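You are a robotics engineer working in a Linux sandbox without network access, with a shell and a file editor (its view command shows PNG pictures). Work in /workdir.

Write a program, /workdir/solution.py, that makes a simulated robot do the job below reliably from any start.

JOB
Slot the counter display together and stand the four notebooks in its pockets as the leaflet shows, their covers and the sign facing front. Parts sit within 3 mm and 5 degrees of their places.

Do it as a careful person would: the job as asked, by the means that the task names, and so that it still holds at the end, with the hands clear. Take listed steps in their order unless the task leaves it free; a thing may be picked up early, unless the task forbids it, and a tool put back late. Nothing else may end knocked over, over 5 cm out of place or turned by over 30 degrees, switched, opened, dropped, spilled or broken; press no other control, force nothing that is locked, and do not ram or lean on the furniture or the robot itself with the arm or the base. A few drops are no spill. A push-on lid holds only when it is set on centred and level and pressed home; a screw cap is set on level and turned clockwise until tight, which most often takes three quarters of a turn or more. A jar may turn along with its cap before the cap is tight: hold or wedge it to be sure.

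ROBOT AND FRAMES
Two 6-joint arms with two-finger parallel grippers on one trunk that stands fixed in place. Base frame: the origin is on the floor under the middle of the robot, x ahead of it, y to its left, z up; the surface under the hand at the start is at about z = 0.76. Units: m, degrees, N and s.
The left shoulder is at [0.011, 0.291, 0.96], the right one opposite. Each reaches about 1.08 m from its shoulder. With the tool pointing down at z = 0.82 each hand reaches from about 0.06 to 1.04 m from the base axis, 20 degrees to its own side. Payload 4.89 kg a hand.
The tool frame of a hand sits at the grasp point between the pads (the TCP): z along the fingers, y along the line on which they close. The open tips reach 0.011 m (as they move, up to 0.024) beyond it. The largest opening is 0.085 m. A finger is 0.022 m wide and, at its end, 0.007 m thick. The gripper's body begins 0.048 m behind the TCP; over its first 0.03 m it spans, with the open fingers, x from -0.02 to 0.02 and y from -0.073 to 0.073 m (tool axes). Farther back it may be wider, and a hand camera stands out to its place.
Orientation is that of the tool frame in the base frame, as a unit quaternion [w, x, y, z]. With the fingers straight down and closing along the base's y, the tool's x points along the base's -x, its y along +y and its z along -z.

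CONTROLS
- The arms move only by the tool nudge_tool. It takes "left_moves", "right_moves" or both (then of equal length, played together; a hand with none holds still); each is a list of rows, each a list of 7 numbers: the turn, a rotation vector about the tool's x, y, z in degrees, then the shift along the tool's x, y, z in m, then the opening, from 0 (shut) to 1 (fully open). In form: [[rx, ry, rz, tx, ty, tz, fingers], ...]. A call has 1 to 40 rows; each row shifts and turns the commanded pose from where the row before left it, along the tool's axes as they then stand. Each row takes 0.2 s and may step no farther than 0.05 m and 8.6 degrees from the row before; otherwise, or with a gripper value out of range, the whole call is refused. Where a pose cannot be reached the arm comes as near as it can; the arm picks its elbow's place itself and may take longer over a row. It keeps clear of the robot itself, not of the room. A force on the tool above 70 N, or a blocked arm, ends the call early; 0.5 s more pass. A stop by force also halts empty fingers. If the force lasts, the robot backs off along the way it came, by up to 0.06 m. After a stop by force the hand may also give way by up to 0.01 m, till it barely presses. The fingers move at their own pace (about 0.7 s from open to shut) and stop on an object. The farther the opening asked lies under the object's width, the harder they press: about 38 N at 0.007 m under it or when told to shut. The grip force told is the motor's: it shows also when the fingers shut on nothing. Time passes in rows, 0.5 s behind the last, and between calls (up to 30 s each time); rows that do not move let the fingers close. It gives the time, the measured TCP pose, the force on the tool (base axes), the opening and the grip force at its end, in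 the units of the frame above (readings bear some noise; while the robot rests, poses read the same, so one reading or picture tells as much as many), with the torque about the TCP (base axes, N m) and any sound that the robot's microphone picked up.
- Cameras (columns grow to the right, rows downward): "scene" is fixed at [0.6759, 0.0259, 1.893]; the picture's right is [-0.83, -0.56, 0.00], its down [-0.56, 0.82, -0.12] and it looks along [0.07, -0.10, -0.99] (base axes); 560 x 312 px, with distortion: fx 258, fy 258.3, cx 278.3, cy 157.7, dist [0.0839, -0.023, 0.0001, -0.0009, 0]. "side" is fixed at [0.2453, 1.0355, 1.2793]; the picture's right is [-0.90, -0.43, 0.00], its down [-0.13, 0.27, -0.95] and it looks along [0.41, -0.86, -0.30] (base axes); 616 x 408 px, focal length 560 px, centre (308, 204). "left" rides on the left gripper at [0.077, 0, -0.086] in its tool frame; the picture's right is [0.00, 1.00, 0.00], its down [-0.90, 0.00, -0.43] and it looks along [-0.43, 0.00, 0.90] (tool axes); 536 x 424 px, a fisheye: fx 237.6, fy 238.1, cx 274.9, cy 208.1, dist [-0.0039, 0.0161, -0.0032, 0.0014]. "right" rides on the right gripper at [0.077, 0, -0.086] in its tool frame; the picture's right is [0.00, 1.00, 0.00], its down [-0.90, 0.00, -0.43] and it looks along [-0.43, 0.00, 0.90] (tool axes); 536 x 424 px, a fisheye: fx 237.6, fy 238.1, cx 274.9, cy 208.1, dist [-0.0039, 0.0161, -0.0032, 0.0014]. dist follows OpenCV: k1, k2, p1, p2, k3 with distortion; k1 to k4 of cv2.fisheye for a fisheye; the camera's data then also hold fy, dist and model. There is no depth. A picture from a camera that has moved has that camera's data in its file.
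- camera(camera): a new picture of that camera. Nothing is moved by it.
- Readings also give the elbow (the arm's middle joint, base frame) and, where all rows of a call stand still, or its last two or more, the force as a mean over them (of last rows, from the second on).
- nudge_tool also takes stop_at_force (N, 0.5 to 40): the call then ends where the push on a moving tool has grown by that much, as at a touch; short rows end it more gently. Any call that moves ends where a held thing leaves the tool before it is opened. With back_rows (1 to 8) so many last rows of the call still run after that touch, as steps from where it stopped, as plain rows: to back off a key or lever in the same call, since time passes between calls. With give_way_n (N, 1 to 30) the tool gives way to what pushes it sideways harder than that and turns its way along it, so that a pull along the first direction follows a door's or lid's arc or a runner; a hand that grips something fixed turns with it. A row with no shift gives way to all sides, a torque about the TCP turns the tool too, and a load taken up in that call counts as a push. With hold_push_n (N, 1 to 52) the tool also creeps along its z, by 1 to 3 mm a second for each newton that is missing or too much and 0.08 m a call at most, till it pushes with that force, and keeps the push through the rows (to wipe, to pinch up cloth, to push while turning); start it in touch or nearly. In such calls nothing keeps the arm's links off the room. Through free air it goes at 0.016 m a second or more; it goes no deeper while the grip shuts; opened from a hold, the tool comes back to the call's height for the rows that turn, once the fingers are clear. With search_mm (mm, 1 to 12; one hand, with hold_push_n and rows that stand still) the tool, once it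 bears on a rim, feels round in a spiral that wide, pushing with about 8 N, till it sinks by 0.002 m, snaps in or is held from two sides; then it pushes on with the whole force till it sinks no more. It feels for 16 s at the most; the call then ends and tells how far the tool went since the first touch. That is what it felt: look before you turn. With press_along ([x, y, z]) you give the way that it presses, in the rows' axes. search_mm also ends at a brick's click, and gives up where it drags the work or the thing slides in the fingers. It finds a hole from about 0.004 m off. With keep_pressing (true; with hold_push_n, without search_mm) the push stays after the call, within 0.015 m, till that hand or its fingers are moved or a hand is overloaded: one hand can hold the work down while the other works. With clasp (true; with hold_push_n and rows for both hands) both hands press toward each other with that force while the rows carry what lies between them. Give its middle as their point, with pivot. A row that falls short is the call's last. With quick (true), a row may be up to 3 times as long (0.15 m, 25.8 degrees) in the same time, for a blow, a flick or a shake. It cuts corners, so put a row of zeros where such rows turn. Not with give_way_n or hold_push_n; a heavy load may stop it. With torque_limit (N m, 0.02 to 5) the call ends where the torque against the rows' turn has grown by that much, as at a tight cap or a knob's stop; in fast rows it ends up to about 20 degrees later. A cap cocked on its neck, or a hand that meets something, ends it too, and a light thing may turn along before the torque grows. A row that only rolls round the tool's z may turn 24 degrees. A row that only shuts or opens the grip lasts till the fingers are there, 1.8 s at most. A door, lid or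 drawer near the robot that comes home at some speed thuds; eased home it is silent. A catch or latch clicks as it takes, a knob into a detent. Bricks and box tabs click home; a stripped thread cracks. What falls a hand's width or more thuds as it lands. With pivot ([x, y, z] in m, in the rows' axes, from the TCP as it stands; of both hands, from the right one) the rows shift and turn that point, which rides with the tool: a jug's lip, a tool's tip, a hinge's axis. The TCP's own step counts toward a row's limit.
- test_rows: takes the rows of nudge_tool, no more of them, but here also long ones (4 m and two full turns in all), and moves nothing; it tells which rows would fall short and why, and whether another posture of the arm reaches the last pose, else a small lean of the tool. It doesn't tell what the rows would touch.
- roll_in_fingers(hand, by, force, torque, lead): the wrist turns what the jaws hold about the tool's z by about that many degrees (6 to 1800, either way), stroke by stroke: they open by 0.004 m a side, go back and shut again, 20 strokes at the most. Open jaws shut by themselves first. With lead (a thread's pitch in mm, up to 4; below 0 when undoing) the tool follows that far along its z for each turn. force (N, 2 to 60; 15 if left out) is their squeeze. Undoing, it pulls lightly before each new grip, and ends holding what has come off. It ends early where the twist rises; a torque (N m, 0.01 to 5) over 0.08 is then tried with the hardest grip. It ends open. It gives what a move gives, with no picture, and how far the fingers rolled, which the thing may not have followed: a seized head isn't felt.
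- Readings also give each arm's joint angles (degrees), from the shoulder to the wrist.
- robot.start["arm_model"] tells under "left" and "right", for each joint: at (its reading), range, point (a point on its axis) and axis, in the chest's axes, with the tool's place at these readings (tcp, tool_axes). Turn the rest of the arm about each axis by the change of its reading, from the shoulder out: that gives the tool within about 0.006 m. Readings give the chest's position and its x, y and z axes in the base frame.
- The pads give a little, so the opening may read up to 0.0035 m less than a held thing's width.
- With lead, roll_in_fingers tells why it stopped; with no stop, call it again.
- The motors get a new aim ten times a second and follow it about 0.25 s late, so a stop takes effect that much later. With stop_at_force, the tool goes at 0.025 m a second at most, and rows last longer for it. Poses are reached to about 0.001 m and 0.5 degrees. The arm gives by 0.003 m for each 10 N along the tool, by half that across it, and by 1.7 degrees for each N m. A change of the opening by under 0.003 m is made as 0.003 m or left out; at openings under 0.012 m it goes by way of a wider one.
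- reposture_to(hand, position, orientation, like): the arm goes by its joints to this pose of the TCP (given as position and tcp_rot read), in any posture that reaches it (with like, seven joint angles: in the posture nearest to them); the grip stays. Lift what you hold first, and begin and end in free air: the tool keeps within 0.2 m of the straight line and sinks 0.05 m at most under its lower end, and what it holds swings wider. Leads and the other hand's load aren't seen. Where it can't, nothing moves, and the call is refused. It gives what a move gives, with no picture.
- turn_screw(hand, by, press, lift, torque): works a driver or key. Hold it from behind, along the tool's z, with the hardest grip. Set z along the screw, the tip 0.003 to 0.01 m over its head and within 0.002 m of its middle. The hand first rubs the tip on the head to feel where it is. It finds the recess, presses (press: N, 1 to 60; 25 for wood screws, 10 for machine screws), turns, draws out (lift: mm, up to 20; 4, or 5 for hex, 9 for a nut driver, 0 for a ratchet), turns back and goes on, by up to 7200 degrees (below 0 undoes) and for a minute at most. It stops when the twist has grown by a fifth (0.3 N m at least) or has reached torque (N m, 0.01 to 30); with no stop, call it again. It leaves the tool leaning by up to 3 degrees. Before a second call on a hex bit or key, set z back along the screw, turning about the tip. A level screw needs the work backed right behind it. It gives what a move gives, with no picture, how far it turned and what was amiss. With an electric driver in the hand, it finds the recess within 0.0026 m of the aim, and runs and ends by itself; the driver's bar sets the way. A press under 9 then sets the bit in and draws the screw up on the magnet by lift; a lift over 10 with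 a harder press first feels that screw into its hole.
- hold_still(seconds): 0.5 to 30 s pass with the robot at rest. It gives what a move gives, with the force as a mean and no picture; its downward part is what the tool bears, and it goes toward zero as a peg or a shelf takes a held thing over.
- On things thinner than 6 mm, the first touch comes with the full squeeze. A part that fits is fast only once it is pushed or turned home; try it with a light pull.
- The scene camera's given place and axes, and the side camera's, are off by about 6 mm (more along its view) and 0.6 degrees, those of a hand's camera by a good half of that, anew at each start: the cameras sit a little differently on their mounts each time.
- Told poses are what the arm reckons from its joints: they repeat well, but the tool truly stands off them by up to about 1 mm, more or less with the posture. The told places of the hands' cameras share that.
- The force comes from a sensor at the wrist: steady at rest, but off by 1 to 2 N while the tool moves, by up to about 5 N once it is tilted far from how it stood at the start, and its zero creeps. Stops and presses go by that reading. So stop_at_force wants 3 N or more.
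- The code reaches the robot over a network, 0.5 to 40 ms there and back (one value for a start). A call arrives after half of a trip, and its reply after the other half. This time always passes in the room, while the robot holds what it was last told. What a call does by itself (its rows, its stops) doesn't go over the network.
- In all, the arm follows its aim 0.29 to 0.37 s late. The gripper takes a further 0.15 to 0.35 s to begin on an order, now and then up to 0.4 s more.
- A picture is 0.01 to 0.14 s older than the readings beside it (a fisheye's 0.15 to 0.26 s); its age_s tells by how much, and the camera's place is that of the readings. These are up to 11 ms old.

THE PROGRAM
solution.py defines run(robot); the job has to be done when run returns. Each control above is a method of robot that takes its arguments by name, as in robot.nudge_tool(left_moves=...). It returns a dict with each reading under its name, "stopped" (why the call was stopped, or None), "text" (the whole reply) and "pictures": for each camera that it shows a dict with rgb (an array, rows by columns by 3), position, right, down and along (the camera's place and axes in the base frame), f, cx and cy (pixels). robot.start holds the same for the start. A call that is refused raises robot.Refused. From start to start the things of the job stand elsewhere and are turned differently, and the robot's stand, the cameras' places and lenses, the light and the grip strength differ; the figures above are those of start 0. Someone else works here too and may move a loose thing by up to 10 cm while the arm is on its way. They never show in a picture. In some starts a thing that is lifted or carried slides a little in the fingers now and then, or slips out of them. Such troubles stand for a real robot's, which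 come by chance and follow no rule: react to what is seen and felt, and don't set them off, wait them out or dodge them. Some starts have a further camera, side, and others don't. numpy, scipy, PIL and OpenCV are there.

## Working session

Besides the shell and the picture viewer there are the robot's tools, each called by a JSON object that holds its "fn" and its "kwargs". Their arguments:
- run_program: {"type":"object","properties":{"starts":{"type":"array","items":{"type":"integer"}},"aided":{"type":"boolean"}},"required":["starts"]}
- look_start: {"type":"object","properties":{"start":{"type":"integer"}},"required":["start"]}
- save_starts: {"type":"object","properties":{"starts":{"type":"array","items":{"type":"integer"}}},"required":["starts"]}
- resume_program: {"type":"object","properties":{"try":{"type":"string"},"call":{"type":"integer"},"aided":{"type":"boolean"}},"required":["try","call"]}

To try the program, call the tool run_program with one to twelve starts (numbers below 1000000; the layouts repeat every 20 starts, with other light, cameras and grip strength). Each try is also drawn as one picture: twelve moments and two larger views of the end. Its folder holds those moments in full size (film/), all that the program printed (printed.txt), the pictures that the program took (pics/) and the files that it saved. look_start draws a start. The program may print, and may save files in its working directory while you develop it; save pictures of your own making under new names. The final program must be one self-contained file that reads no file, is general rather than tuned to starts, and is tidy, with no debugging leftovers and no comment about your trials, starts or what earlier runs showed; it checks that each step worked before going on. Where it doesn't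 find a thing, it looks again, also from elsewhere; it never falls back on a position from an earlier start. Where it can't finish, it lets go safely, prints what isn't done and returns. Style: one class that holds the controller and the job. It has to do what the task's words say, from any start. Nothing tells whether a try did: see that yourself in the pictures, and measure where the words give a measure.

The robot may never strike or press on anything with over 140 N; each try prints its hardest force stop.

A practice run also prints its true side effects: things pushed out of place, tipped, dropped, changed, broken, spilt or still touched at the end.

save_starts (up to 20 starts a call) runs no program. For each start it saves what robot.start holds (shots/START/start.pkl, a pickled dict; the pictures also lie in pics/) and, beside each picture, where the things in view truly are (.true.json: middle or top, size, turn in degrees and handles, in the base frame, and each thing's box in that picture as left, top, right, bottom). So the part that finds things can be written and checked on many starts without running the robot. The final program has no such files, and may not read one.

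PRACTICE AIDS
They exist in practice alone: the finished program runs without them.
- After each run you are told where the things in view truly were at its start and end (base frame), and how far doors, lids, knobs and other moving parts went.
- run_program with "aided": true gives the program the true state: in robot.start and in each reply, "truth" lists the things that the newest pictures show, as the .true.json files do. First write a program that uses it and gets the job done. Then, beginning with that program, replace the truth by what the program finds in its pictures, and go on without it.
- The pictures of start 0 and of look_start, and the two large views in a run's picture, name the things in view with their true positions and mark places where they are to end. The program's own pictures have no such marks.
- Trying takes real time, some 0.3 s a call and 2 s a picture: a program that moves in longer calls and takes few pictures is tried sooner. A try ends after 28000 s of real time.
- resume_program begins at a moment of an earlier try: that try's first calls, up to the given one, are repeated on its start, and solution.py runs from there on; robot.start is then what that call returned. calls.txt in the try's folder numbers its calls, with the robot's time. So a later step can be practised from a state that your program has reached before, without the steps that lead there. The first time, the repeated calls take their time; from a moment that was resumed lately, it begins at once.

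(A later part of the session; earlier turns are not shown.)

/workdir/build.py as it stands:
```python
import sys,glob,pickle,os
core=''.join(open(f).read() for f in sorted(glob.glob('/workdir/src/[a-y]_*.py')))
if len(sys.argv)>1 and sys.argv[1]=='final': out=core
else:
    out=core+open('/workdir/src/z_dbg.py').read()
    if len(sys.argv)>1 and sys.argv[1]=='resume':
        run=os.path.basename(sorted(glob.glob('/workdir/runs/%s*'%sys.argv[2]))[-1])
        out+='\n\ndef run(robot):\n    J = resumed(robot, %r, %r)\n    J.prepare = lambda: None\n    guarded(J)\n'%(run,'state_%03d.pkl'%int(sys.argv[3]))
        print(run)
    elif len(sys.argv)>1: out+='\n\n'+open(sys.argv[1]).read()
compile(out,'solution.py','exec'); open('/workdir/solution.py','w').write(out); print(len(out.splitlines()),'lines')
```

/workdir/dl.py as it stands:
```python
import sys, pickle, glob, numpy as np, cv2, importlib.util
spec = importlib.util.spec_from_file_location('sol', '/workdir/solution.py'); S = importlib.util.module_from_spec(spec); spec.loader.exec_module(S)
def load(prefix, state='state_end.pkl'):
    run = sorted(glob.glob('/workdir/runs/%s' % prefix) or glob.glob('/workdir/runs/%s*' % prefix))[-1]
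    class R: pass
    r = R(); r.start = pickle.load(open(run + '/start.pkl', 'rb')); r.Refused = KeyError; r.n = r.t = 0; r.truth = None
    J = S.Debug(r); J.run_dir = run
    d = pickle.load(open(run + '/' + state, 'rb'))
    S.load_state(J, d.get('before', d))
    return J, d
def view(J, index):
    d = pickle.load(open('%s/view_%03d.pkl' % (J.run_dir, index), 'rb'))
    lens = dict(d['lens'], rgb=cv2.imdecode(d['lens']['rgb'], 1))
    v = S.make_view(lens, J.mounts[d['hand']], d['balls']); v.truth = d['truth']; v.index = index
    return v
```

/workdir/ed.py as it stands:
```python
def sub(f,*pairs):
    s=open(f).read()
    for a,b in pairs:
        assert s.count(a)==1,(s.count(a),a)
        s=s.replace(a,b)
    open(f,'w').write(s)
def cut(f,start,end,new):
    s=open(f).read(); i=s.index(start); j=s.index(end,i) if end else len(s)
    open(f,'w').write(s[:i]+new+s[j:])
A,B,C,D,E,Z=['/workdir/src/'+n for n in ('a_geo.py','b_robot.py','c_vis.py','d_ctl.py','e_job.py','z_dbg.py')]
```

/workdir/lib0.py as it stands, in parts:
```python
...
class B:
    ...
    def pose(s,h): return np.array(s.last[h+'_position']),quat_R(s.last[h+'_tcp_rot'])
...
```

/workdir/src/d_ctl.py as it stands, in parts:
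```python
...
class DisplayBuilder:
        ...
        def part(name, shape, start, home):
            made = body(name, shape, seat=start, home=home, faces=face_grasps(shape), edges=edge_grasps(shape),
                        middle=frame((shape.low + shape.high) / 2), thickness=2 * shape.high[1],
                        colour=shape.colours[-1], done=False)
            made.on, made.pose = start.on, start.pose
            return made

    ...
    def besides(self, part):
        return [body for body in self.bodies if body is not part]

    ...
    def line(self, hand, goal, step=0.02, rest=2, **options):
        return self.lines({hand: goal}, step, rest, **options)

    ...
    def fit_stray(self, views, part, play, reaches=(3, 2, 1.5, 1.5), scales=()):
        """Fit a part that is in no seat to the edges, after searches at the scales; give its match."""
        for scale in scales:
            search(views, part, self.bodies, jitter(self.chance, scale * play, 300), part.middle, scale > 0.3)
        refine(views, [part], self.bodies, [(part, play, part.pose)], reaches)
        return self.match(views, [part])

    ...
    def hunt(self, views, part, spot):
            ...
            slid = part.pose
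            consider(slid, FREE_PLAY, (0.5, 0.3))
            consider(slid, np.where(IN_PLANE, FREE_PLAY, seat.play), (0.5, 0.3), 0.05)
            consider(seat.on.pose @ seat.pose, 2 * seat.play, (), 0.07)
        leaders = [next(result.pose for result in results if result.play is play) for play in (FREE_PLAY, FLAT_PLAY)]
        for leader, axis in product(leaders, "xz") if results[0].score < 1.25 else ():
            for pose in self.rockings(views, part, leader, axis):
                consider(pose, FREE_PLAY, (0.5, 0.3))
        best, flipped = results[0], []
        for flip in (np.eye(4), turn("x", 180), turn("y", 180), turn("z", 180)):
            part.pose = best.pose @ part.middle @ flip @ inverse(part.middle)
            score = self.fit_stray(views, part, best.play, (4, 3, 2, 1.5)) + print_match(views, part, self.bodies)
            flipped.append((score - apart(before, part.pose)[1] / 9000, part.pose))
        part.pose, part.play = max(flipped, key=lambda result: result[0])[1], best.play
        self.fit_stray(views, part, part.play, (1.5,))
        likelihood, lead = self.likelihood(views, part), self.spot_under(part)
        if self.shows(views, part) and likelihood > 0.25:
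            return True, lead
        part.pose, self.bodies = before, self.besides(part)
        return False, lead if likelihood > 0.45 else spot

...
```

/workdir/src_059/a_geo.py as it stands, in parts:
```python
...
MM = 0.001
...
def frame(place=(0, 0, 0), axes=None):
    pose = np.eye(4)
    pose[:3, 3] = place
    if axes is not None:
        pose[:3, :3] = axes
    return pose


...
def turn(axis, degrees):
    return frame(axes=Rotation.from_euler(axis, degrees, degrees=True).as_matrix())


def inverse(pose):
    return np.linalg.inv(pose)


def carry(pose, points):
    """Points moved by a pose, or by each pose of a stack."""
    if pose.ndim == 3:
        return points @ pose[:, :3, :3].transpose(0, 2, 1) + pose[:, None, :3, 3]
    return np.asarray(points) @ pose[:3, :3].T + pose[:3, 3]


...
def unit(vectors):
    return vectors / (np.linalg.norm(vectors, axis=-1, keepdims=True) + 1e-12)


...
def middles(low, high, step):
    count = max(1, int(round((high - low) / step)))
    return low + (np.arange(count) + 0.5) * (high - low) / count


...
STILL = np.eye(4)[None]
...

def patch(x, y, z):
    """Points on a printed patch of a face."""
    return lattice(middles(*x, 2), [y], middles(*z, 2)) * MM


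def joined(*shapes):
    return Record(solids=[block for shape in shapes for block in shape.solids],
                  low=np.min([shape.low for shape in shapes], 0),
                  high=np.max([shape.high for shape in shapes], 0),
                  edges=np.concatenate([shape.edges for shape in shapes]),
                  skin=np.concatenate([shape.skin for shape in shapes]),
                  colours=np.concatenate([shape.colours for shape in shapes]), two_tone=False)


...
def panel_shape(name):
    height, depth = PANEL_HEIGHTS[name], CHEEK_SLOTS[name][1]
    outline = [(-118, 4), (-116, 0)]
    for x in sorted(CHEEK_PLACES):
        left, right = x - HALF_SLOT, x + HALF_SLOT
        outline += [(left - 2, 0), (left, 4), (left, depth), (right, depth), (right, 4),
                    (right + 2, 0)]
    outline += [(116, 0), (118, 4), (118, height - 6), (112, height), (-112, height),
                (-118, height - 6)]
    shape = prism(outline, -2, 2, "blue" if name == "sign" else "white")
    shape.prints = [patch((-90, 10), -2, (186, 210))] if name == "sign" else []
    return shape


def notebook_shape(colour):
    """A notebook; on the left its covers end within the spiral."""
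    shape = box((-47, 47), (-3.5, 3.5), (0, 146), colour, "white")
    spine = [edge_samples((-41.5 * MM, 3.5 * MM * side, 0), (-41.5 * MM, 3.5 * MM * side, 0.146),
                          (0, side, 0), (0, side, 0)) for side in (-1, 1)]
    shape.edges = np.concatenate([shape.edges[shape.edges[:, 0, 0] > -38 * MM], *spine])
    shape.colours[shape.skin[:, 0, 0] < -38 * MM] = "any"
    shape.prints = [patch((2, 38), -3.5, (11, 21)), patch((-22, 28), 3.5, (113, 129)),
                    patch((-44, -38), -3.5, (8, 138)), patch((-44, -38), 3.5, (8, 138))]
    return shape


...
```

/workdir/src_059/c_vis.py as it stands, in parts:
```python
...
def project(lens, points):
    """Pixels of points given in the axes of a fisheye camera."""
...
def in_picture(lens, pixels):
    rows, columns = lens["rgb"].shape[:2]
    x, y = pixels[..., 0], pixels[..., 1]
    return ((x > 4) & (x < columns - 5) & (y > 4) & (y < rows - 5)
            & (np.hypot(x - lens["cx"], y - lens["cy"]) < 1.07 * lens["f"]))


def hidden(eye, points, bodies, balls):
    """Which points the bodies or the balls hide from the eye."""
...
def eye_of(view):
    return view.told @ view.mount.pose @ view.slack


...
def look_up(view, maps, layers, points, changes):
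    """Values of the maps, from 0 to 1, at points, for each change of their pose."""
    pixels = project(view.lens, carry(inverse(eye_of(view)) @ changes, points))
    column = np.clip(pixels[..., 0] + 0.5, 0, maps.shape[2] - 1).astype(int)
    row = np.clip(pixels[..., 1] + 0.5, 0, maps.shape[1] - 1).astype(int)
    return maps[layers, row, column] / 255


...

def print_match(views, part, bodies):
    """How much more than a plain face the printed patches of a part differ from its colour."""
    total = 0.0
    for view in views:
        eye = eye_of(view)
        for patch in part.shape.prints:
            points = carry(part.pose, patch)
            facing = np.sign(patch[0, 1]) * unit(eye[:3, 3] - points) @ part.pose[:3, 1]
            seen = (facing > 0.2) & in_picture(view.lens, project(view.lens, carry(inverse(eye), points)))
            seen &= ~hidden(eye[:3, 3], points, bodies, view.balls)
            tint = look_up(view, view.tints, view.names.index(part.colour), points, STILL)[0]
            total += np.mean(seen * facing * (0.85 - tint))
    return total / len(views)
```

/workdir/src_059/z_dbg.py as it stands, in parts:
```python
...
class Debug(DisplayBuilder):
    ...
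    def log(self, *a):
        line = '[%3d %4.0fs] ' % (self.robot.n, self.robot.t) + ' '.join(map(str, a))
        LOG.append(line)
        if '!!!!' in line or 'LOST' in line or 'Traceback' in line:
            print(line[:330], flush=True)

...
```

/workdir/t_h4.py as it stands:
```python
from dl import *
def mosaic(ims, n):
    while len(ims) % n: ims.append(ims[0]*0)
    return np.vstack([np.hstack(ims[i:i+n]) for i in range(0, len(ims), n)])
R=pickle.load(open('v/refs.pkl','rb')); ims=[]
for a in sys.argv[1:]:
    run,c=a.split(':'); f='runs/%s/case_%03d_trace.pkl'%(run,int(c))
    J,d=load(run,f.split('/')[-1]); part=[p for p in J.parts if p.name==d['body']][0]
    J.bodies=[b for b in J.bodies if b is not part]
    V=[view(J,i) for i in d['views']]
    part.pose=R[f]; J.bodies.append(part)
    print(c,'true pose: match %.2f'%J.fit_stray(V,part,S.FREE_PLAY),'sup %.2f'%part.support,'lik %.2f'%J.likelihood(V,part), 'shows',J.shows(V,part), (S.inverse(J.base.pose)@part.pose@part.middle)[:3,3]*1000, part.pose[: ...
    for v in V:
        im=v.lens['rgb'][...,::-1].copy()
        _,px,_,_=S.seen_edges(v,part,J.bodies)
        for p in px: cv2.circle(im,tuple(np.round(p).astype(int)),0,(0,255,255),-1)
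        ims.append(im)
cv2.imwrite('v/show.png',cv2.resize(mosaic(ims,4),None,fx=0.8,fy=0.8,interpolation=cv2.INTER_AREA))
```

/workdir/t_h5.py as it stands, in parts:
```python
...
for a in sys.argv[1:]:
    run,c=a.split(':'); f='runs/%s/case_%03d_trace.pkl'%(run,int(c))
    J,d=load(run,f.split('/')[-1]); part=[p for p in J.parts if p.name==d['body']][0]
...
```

View /workdir/v/show1.png

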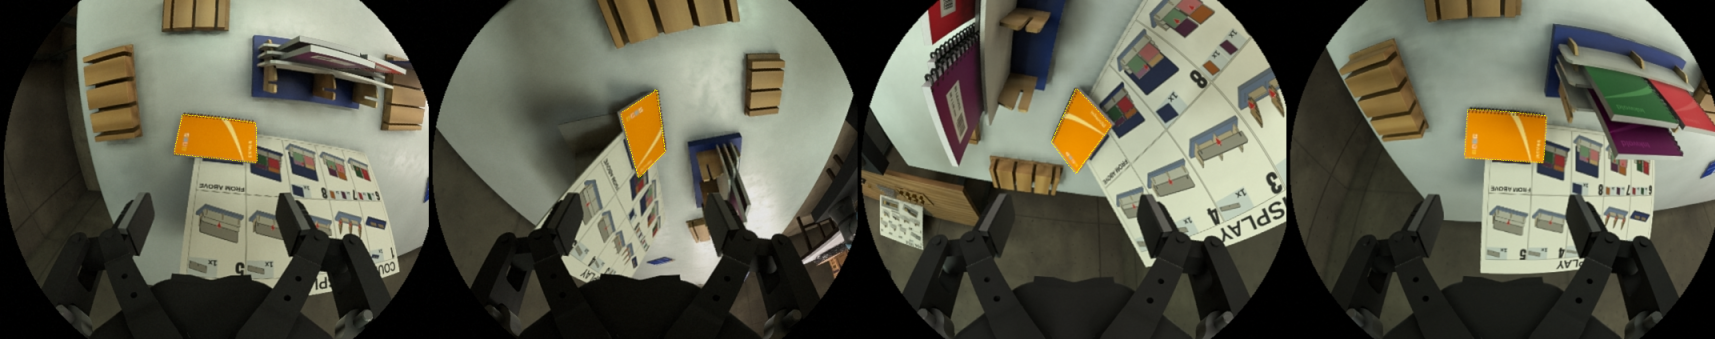

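```bash
cd /workdir && cat > t_flip.py <<'EOF'
from dl import *
cv2.setNumThreads(1)
R=pickle.load(open('v/refs.pkl','rb')); k=int(sys.argv[1])
for f in list(R)[k::2]:
    run,c=f.split('/')[1:]
    d=pickle.load(open(f,'rb'))
    if 'notebook' not in d['body']: continue
    J,d=load(run,c); part=[p for p in J.parts if p.name==d['body']][0]
    J.bodies=J.besides(part)+[part]; V=[view(J,i) for i in d['views']]
    o=part.shape.edges[:,0]; out=[]
    for piv in (part.middle,S.frame((o.min(0)+o.max(0))/2)):
        r=[]
        for flip in (np.eye(4), S.turn("x", 180), S.turn("y", 180), S.turn("z", 180)):
            part.pose=R[f]@piv@flip@S.inverse(piv)
            r.append((J.fit_stray(V,part,S.FLAT_PLAY if abs(R[f][2,1])>0.9999 else S.FREE_PLAY,(4,3,2,1.5)),S.print_match(V,part,J.bodies)))
        r=np.array(r); s=r.sum(1); out.append('%5.2f'%(s[0]-s[1:].max()))
    print(run,c[5:8],d['body'][:6],*out,r[:,0],r[:,1],flush=True)
EOF
(python3 t_flip.py 0 > v/h0.txt 2>&1 &); python3 t_flip.py 1 > v/h1.txt 2>&1; sleep 25; cat v/h0.txt v/h1.txt | sort -k5 -g
```

```text
030_start42 152 orange  0.14 -0.14 [0.7  0.7  0.72 0.72] [0.51 0.07 0.59 0.63]
046_start114 083 purple -0.01 -0.08 [0.64 0.64 0.62 0.63] [0.07 0.08 0.09 0.15]
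055_start117 004 purple  0.00 -0.04 [0.69 0.69 0.66 0.65] [0.03 0.02 0.1  0.08]
054_start117 004 purple  0.00 -0.03 [0.72 0.72 0.69 0.7 ] [0.01 0.01 0.06 0.07]
058_start146 063 green  -0.01 -0.01 [0.69 0.68 0.68 0.68] [ 0.04  0.06 -0.01 -0.01]
030_start40 105 orange -0.00 -0.00 [0.61 0.61 0.58 0.58] [ 0.13  0.13 -0.04 -0.03]
043_start105 077 orange -0.00 -0.00 [0.74 0.74 0.74 0.74] [0.08 0.08 0.   0.02]
043_start105 087 orange  0.00  0.00 [0.71 0.7  0.7  0.69] [ 0.07  0.07 -0.02 -0.  ]
058_start144 072 red no  0.00  0.00 [0.75 0.75 0.75 0.75] [ 0.05  0.05 -0.08 -0.01]
030_start40 108 orange  0.01  0.01 [0.63 0.62 0.61 0.61] [ 0.22  0.22 -0.06 -0.07]
030_start40 112 orange  0.01  0.01 [0.62 0.61 0.6  0.59] [ 0.06  0.06 -0.03 -0.03]
058_start143 082 purple  0.07  0.01 [0.58 0.58 0.62 0.62] [0.09 0.02 0.03 0.03]
030_start40 077 green   0.06  0.02 [0.66 0.66 0.67 0.67] [0.09 0.03 0.07 0.07]
024_start13 066 red no  0.03  0.03 [0.71 0.71 0.7  0.7 ] [0.1  0.07 0.06 0.06]
030_start40 064 green   0.06  0.03 [0.66 0.66 0.66 0.66] [0.09 0.03 0.06 0.06]
030_start40 071 green   0.13  0.05 [0.75 0.75 0.77 0.77] [0.37 0.09 0.29 0.28]
058_start143 075 purple  0.06  0.05 [0.6  0.6  0.61 0.61] [0.11 0.03 0.04 0.04]
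058_start143 054 green   0.06  0.06 [0.62 0.62 0.64 0.64] [0.12 0.04 0.04 0.04]
058_start147 086 red no  0.06  0.06 [0.84 0.84 0.83 0.83] [0.07 0.01 0.01 0.  ]
046_start117 072 purple  0.25  0.07 [0.85 0.85 0.85 0.85] [ 0.23 -0.03  0.16  0.15]
030_start40 058 green   0.15  0.08 [0.76 0.76 0.77 0.77] [0.37 0.09 0.27 0.25]
046_start117 080 purple  0.25  0.08 [0.85 0.85 0.85 0.85] [ 0.24 -0.01  0.16  0.15]
058_start143 050 green   0.08  0.08 [0.62 0.62 0.63 0.63] [0.13 0.04 0.04 0.04]
030_start40 061 green   0.10  0.09 [0.64 0.63 0.66 0.66] [0.17 0.07 0.05 0.05]
030_start40 074 green   0.11  0.09 [0.63 0.63 0.67 0.67] [0.18 0.07 0.05 0.05]
030_start42 119 green   0.09  0.09 [0.73 0.73 0.72 0.72] [0.13 0.05 0.02 0.02]
058_start143 064 red no  0.12  0.12 [0.77 0.77 0.75 0.75] [ 0.17  0.05 -0.01 -0.01]
030_start40 055 green   0.12  0.13 [0.65 0.65 0.67 0.67] [0.27 0.13 0.12 0.12]
046_start117 074 purple  0.27  0.13 [0.85 0.85 0.85 0.85] [0.28 0.01 0.15 0.14]
030_start40 081 green   0.14  0.14 [0.64 0.64 0.66 0.66] [0.29 0.15 0.13 0.13]
046_start117 070 purple  0.32  0.14 [0.86 0.86 0.86 0.86] [ 0.31 -0.02  0.16  0.16]
058_start143 078 purple  0.17  0.14 [0.75 0.75 0.78 0.78] [0.38 0.11 0.2  0.21]
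030_start40 068 green   0.15  0.15 [0.64 0.64 0.67 0.67] [0.3  0.15 0.12 0.12]
046_start117 076 purple  0.27  0.16 [0.85 0.86 0.86 0.86] [0.28 0.01 0.12 0.12]
046_start117 078 purple  0.29  0.17 [0.85 0.85 0.86 0.85] [0.29 0.   0.12 0.12]
058_start147 123 orange  0.21  0.21 [0.78 0.77 0.77 0.78] [0.75 0.55 0.2  0.17]
030_start42 120 green   0.22  0.22 [0.84 0.84 0.84 0.84] [0.35 0.13 0.05 0.04]
024_start13 082 red no  0.24 -0.09 [0.87 0.87 0.88 0.88] [ 0.15 -0.09  0.24  0.24]
030_start42 140 orange  0.36  0.24 [0.73 0.73 0.72 0.72] [0.87 0.51 0.63 0.64]
058_start146 085 orange  0.36  0.24 [0.82 0.82 0.83 0.82] [0.53 0.17 0.27 0.29]
024_start13 078 red no  0.25 -0.05 [0.87 0.87 0.88 0.88] [ 0.15 -0.1   0.2   0.19]
058_start147 119 orange  0.25  0.25 [0.69 0.69 0.68 0.68] [1.13 0.88 0.53 0.5 ]
024_start13 070 red no  0.26 -0.10 [0.87 0.87 0.87 0.87] [ 0.16 -0.09  0.26  0.26]
058_start146 094 orange  0.32  0.26 [0.83 0.83 0.82 0.82] [0.44 0.12 0.16 0.19]
058_start147 100 orange  0.26  0.26 [0.79 0.79 0.79 0.78] [0.83 0.58 0.29 0.25]
058_start147 109 orange  0.26  0.26 [0.68 0.68 0.68 0.68] [1.1  0.85 0.55 0.52]
058_start147 114 orange  0.27  0.27 [0.72 0.72 0.71 0.71] [1.11 0.84 0.36 0.29]
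024_start13 074 red no  0.28  0.03 [0.88 0.88 0.88 0.88] [ 0.21 -0.07  0.18  0.18]
058_start147 104 orange  0.29  0.29 [0.76 0.76 0.75 0.75] [1.15 0.85 0.27 0.24]
058_start146 089 orange  0.31  0.30 [0.82 0.82 0.82 0.82] [0.5  0.19 0.17 0.2 ]
051_start117 004 purple  0.32  0.31 [0.85 0.85 0.86 0.85] [0.36 0.04 0.05 0.05]
058_start147 128 orange  0.31  0.31 [0.77 0.77 0.75 0.75] [1.18 0.87 0.28 0.24]
046_start117 068 purple  0.34  0.32 [0.85 0.85 0.86 0.85] [0.38 0.04 0.05 0.05]
022_start9 015 green   0.33  0.33 [0.75 0.75 0.74 0.74] [1.1  0.77 0.15 0.15]
051_start117 009 purple  0.34  0.34 [0.85 0.85 0.86 0.86] [ 0.42  0.08 -0.01  0.03]
051_start117 014 purple  0.35  0.35 [0.85 0.85 0.86 0.86] [0.42 0.08 0.01 0.05]
030_start42 155 orange  0.44  0.44 [0.8  0.8  0.79 0.79] [0.84 0.4  0.26 0.29]
030_start42 148 orange  0.46  0.46 [0.8 0.8 0.8 0.8] [0.91 0.45 0.25 0.28]
030_start42 144 orange  0.48  0.48 [0.79 0.8  0.79 0.79] [0.92 0.44 0.24 0.26]
```

View /workdir/faces.png

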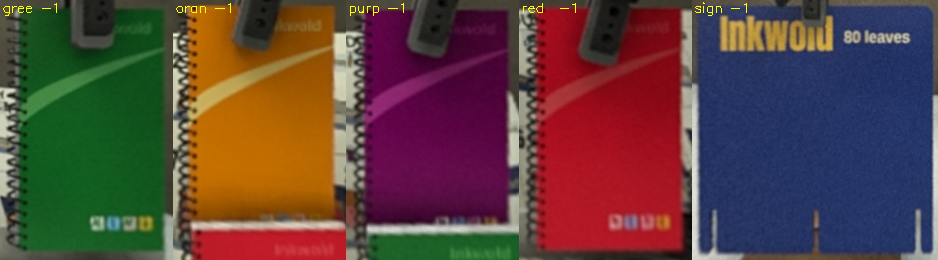

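```bash
cd /workdir && cat t_faces.py; cat t_pr.py
```

```text
from dl import *
faces=[]
for f in sorted(glob.glob('runs/024_start1/case_*_hold.pkl')):
    d=pickle.load(open(f,'rb')); J,_=load('024_start1',f.split('/')[-1]); S.load_state(J,d['after'])
    part=J.held[d['hand']].part
    if 'notebook' not in part.name: continue
    v=view(J,d['views'][1]); side=np.sign((S.eye_of(v)[:3,3]-part.pose[:3,3])@part.pose[:3,1]); k=part.shape.high[2]/500
    xs=np.arange(-200,200)*k; zs=np.arange(520,-20,-1)*k
    P=np.stack(np.broadcast_arrays(xs[None],side*part.shape.high[1],zs[:,None]),-1)
    uv=S.project(v.lens,S.carry(S.inverse(S.eye_of(v))@part.pose,P)).astype(np.float32)
    im=cv2.remap(v.lens['rgb'][...,::-1].copy(),uv[...,0],uv[...,1],cv2.INTER_CUBIC)
    for p in part.shape.prints:
        if p[0,1]*side>0: cv2.rectangle(im,(int(200+p[0,0]/k),int(520-p[0,2]/k)),(int(200+p[-1,0]/k),int(520-p[-1,2]/k)),(0,255,255))
    print(f,part.name,side); faces.append(im)
cv2.imwrite('v/faces.png',cv2.resize(np.hstack(faces[::2][:4]),None,fx=.7,fy=.7))
import glob,re,sys,numpy as np
num=lambda s: np.array(s.split(),float)
tot=0
for d in sorted(sum([glob.glob('/workdir/runs/%s*/log.txt'%p) for p in sys.argv[1:]],[])):
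    L=open(d).read()
    for T in L.split('=== ')[1:]:
        m=re.match(r'MOVE (\w+ panel|sign) to base',T)
        if not m: continue
        lo=re.findall(r'lower 13 vs seat \[(.*?)\] \[(.*?)\]',T); pr=re.findall(r'press \[(.*?)\] \[(.*?)\]',T); g=re.search(r'grip (\w+) x (\S+) .*?force (\S+)',T)
        l4=re.findall(r'lower 4 vs seat \[(.*?)\]',T)
        if not lo or not pr: continue
        tot+=1
        if len(pr)>1 or num(lo[-1][0])[2]>11: print(d.split('/')[-2][:12].ljust(12),m[1].ljust(12),g and g.groups(),'in %.1f'%num(l4[-1])[0],'h %.1f'%num(lo[-1][0])[2],[list(map(float,num(p[1]).round())) for p in pr])
print(tot)
```

```bash
cd /workdir && cat > t_face2.py <<'EOF'
from dl import *
R=pickle.load(open('v/refs.pkl','rb')); ims=[]
def rect(v,part):
    side=np.sign((S.eye_of(v)[:3,3]-part.pose[:3,3])@part.pose[:3,1]); k=0.00025
    xs=np.arange(-220,220)*k; zs=np.arange(600,-16,-1)*k
    P=np.stack(np.broadcast_arrays(xs[None],side*part.shape.high[1],zs[:,None]),-1)
    uv=S.project(v.lens,S.carry(S.inverse(S.eye_of(v))@part.pose,P)).astype(np.float32)
    im=cv2.remap(v.lens['rgb'][...,::-1].copy(),uv[...,0],uv[...,1],cv2.INTER_CUBIC)
    for x in range(-40,41,20): cv2.line(im,(220+4*x,0),(220+4*x,616),(0,0,0)); cv2.putText(im,str(x),(222+4*x,12),0,0.4,(255,255,0))
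    for z in range(0,141,20): cv2.line(im,(0,600-4*z),(440,600-4*z),(0,0,0)); cv2.putText(im,str(z),(0,598-4*z),0,0.4,(255,255,0))
    cv2.putText(im,'%d'%side,(400,30),0,0.8,(255,255,0)); return im
for run,c,i in (('058_start146',85,3),('058_start147',104,2),('022_start9',15,0),('051_start117',9,0)):
    f='runs/%s/case_%03d_trace.pkl'%(run,c); J,d=load(run,f.split('/')[-1]); part=[p for p in J.parts if p.name==d['body']][0]
    part.pose=R[f]; ims.append(rect(view(J,d['views'][i]),part))
cv2.imwrite('v/faces.png',np.hstack(ims))
EOF
python3 t_face2.py
```

```text
(no output)
```

View /workdir/v/faces.png

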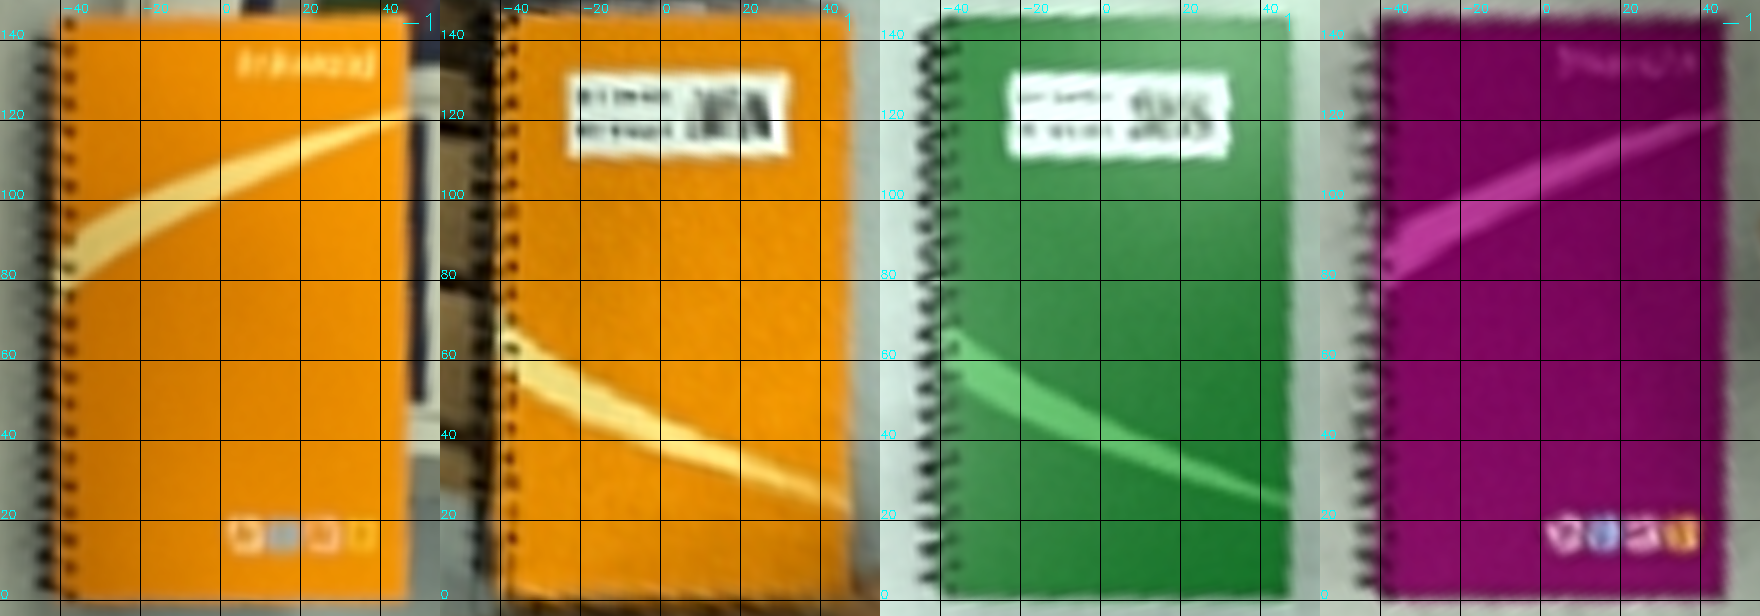

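```bash
cd /workdir && cat > e9.py <<'EOF'
from ed import *
cut(A,'def patch(x, y, z):','def joined','''def mark(x, y, z, reach):
    """Points along a pale mark on a face, and beside it on the plain face; z is a polynomial in x."""
    along = middles(*x, 2)
    return MM * np.array([[(at, y, np.polyval(z, at) + aside) for at in along] for aside in (0, -reach, reach)])


''')
sub(A,('[patch((-90, 10), -2, (186, 210))]','[mark((-90, 10), -2, [198], 22)]'),
('''    shape.prints = [patch((2, 38), -3.5, (11, 21)), patch((-22, 28), 3.5, (113, 129)),
                    patch((-44, -38), -3.5, (8, 138)), patch((-44, -38), 3.5, (8, 138))]
''','''    shape.prints = [mark((-32, 30), -3.5, (-0.002, 0.45, 105), 10), mark((-32, 30), 3.5, (0.002, -0.45, 41), 10),
                    mark((3, 37), -3.5, [16], 10), mark((6, 36), -3.5, [133], 8), mark((-22, 4), 3.5, [121], 16)]
'''))
cut(C,'def print_match',None,'''def print_match(views, part, bodies):
    """How the views speak for or against the pale marks that are printed on a part's faces."""
    total = 0.0
    for view, strips in product(views, part.shape.prints):
        eye, points = eye_of(view), carry(part.pose, strips.reshape(-1, 3))
        facing = np.sign(strips[0, 0, 1]) * unit(eye[:3, 3] - points.mean(0)) @ part.pose[:3, 1]
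        seen = in_picture(view.lens, project(view.lens, carry(inverse(eye), points)))
        seen &= ~hidden(eye[:3, 3], points, bodies, view.balls)
        middle, *sides = np.log(0.03 + look_up(view, view.image.mean(2)[None], 0, points, STILL)).reshape(3, -1)
        paler = np.clip((middle - np.max(sides, 0)) / 0.2, 0, 1)
        total += max(0.0, facing) * np.mean(seen.reshape(3, -1).all(0) * (paler - 0.25))
    return total / len(views)
''')
sub(D,('''        best, flipped = results[0], []
        for flip in (np.eye(4), turn("x", 180), turn("y", 180), turn("z", 180)):
            part.pose = best.pose @ part.middle @ flip @ inverse(part.middle)
''','''        best, flipped, outline = results[0], [], part.shape.edges[:, 0]
        centre = frame((outline.min(0) + outline.max(0)) / 2)
        for flip in (np.eye(4), turn("x", 180), turn("y", 180), turn("z", 180)):
            part.pose = best.pose @ centre @ flip @ inverse(centre)
'''))
EOF
python3 e9.py && python3 build.py && sed -i "s/if 'notebook' not in d\['body'\]: continue/if 'notebook' not in d['body'] and d['body']!='sign': continue/; s/for piv in (part.middle,S.frame((o.min(0)+o.max(0))\/2)):/for piv in (S.frame((o.min(0)+o.max(0))\/2),):/; s/d\['body'\]\[:6\]/d['body'][:3]/" t_flip.py
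(python3 t_flip.py 0 > v/h0.txt 2>&1 &); python3 t_flip.py 1 > v/h1.txt 2>&1; sleep 25; cat v/h0.txt v/h1.txt | sort -k4 -g
```

```text
2735 lines
055_start117 004 pur -0.08 [0.69 0.69 0.66 0.65] [ 0.    0.08 -0.01 -0.03]
046_start114 083 pur -0.04 [0.64 0.64 0.62 0.63] [-0.04  0.   -0.15  0.  ]
023_start9 054 sig  0.07 [0.9  0.83 0.83 0.9 ] [ 0.  -0.2  0.  -0.2]
030_start40 121 sig  0.07 [0.84 0.76 0.76 0.84] [ 0.02 -0.04  0.   -0.05]
058_start142 074 sig  0.07 [0.92 0.85 0.85 0.92] [ 0.   -0.21  0.   -0.16]
058_start143 098 sig  0.07 [0.83 0.76 0.76 0.83] [ 0.   -0.07  0.   -0.09]
023_start9 048 sig  0.08 [0.91 0.83 0.83 0.91] [ 0.   -0.18  0.   -0.2 ]
023_start9 051 sig  0.08 [0.9  0.82 0.82 0.9 ] [ 0.   -0.19  0.   -0.19]
027_start9 055 sig  0.08 [0.9  0.82 0.82 0.9 ] [ 0.   -0.22  0.   -0.21]
027_start9 056 sig  0.08 [0.9  0.82 0.82 0.9 ] [ 0.   -0.19  0.   -0.21]
054_start117 004 pur  0.08 [0.72 0.72 0.69 0.7 ] [ 0.07 -0.01 -0.06 -0.01]
058_start142 077 sig  0.08 [0.92 0.84 0.84 0.92] [ 0.   -0.19  0.   -0.2 ]
058_start146 063 gre  0.08 [0.69 0.68 0.68 0.68] [ 0.18  0.1  -0.1  -0.1 ]
027_start9 057 sig  0.09 [0.9  0.82 0.82 0.9 ] [ 0.   -0.19  0.   -0.21]
030_start40 112 ora  0.12 [0.62 0.61 0.6  0.59] [ 0.09 -0.02 -0.06 -0.06]
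058_start143 064 red  0.15 [0.77 0.77 0.75 0.75] [ 0.28  0.13 -0.19 -0.16]
030_start40 077 gre  0.17 [0.66 0.66 0.67 0.67] [ 0.23  0.06 -0.1  -0.07]
030_start40 105 ora  0.17 [0.61 0.61 0.58 0.58] [ 0.23  0.06 -0.1  -0.09]
024_start13 066 red  0.18 [0.71 0.71 0.7  0.7 ] [ 0.2   0.02 -0.2  -0.13]
030_start40 064 gre  0.18 [0.66 0.66 0.66 0.66] [ 0.24  0.06 -0.1  -0.07]
058_start144 072 red  0.18 [0.75 0.75 0.75 0.75] [ 0.24  0.06 -0.09 -0.04]
043_start105 087 ora  0.22 [0.71 0.7  0.7  0.69] [ 0.25  0.03 -0.11 -0.05]
058_start143 082 pur  0.23 [0.58 0.58 0.62 0.62] [ 0.3   0.07 -0.18 -0.12]
043_start105 077 ora  0.24 [0.74 0.74 0.74 0.74] [ 0.29  0.05 -0.11 -0.05]
057_start141 075 sig  0.26 [0.83 0.78 0.78 0.83] [ 0.26  0.   -0.    0.  ]
030_start42 095 sig  0.27 [0.79 0.74 0.74 0.79] [ 0.27  0.   -0.    0.  ]
058_start147 086 red  0.27 [0.84 0.84 0.83 0.83] [ 0.41  0.14 -0.24 -0.18]
030_start40 108 ora  0.29 [0.63 0.62 0.61 0.61] [ 0.37  0.09 -0.11 -0.14]
030_start42 104 sig  0.29 [0.79 0.74 0.73 0.79] [ 0.29  0.   -0.    0.  ]
030_start42 086 sig  0.30 [0.79 0.73 0.73 0.79] [ 0.3  0.  -0.   0. ]
058_start143 050 gre  0.30 [0.62 0.62 0.63 0.63] [ 0.36  0.06 -0.17 -0.11]
058_start143 054 gre  0.30 [0.62 0.62 0.64 0.64] [ 0.38  0.08 -0.2  -0.13]
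058_start143 075 pur  0.30 [0.6  0.6  0.61 0.61] [ 0.37  0.07 -0.18 -0.12]
030_start42 077 sig  0.34 [0.79 0.73 0.74 0.79] [ 0.34  0.   -0.01  0.  ]
030_start42 119 gre  0.35 [0.73 0.73 0.72 0.72] [ 0.44  0.09 -0.19 -0.13]
030_start40 074 gre  0.37 [0.63 0.63 0.67 0.67] [ 0.48  0.11 -0.17 -0.11]
030_start40 061 gre  0.38 [0.64 0.63 0.66 0.66] [ 0.48  0.11 -0.18 -0.12]
030_start40 055 gre  0.43 [0.65 0.65 0.67 0.67] [ 0.58  0.14 -0.23 -0.15]
030_start40 081 gre  0.43 [0.64 0.64 0.66 0.66] [ 0.58  0.14 -0.23 -0.15]
030_start40 068 gre  0.44 [0.64 0.64 0.67 0.67] [ 0.58  0.15 -0.23 -0.16]
058_start147 100 ora  0.52 [0.79 0.79 0.79 0.78] [ 1.26  0.73 -0.37 -0.55]
058_start147 104 ora  0.52 [0.76 0.76 0.75 0.75] [ 1.33  0.81 -0.37 -0.59]
058_start147 128 ora  0.53 [0.77 0.77 0.75 0.75] [ 1.36  0.82 -0.36 -0.58]
058_start147 123 ora  0.54 [0.78 0.77 0.77 0.78] [ 1.28  0.74 -0.36 -0.55]
058_start147 109 ora  0.55 [0.68 0.68 0.68 0.68] [ 1.31  0.76 -0.38 -0.59]
058_start147 114 ora  0.55 [0.72 0.72 0.71 0.71] [ 1.33  0.78 -0.4  -0.61]
058_start147 119 ora  0.60 [0.69 0.69 0.68 0.68] [ 1.34  0.74 -0.38 -0.6 ]
022_start9 015 gre  0.61 [0.75 0.75 0.74 0.74] [ 1.32  0.72 -0.38 -0.61]
030_start40 071 gre  0.67 [0.75 0.75 0.77 0.77] [ 0.85  0.18 -0.31 -0.2 ]
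030_start40 058 gre  0.68 [0.76 0.76 0.77 0.77] [ 0.88  0.2  -0.26 -0.18]
058_start143 078 pur  0.82 [0.75 0.75 0.78 0.78] [ 1.03  0.2  -0.37 -0.25]
030_start42 140 ora  0.83 [0.73 0.73 0.72 0.72] [ 1.28  0.45 -0.5  -0.36]
046_start117 076 pur  1.01 [0.85 0.86 0.86 0.86] [ 1.31  0.3  -0.4  -0.29]
046_start117 080 pur  1.02 [0.85 0.85 0.85 0.85] [ 1.32  0.3  -0.41 -0.3 ]
030_start42 120 gre  1.03 [0.84 0.84 0.84 0.84] [ 1.37  0.34 -0.39 -0.29]
046_start117 072 pur  1.04 [0.85 0.85 0.85 0.85] [ 1.34  0.3  -0.43 -0.3 ]
046_start117 074 pur  1.04 [0.85 0.85 0.85 0.85] [ 1.34  0.29 -0.42 -0.3 ]
046_start117 078 pur  1.04 [0.85 0.85 0.86 0.85] [ 1.34  0.3  -0.4  -0.29]
058_start146 089 ora  1.07 [0.82 0.82 0.82 0.82] [ 1.45  0.38 -0.55 -0.38]
030_start42 152 ora  1.11 [0.7  0.7  0.72 0.72] [ 1.52  0.41 -0.59 -0.42]
058_start146 085 ora  1.12 [0.82 0.82 0.83 0.82] [ 1.5   0.38 -0.54 -0.38]
058_start146 094 ora  1.13 [0.83 0.83 0.82 0.82] [ 1.51  0.38 -0.54 -0.37]
030_start42 144 ora  1.14 [0.79 0.8  0.79 0.79] [ 1.55  0.41 -0.61 -0.42]
046_start117 070 pur  1.14 [0.86 0.86 0.86 0.86] [ 1.43  0.29 -0.49 -0.32]
024_start13 070 red  1.15 [0.87 0.87 0.87 0.87] [ 1.57  0.42 -0.6  -0.42]
024_start13 074 red  1.15 [0.88 0.88 0.88 0.88] [ 1.58  0.42 -0.58 -0.41]
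030_start42 155 ora  1.15 [0.8  0.8  0.79 0.79] [ 1.56  0.41 -0.62 -0.41]
024_start13 082 red  1.16 [0.87 0.87 0.88 0.88] [ 1.59  0.42 -0.58 -0.42]
030_start42 148 ora  1.17 [0.8 0.8 0.8 0.8] [ 1.58  0.41 -0.63 -0.42]
024_start13 078 red  1.21 [0.87 0.87 0.88 0.88] [ 1.65  0.43 -0.6  -0.43]
051_start117 004 pur  1.22 [0.85 0.85 0.86 0.85] [ 1.6   0.38 -0.55 -0.37]
051_start117 014 pur  1.22 [0.85 0.85 0.86 0.86] [ 1.48  0.25 -0.55 -0.35]
046_start117 068 pur  1.23 [0.85 0.85 0.86 0.85] [ 1.63  0.4  -0.54 -0.37]
051_start117 009 pur  1.23 [0.85 0.85 0.86 0.86] [ 1.47  0.25 -0.53 -0.34]
```

```bash
cd /workdir && python3 t_h4.py 055_start117:4 046_start114:83
```

```text
4 true pose: match 0.69 sup 0.66 lik 0.57 shows True [-16.64 -57.21 123.04] [-1.   -0.    0.02]
83 true pose: match 0.64 sup 0.74 lik 0.62 shows True [ -9.95 -52.49 125.02] [ 1.   -0.05  0.08]
```

View /workdir/v/show.png

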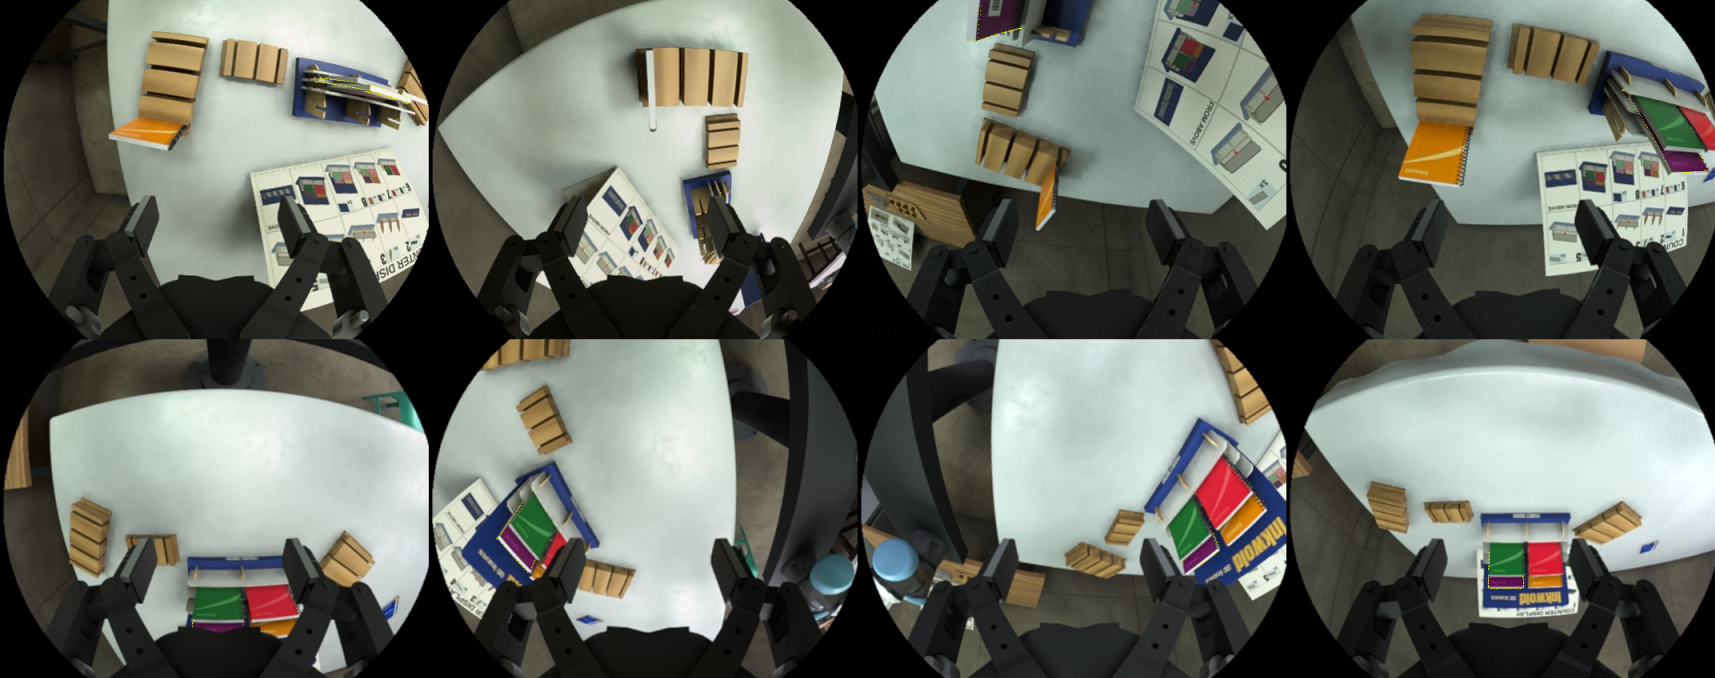

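```bash
cd /workdir && python3 - <<'EOF'
from ed import *
sub(C,('(paler - 0.25)','(paler - 0.15)'))
sub(D,('[1] / 9000','[1] / 3000'))
EOF
python3 build.py x30.py && cp -r src src_060
```

```text
2794 lines
```

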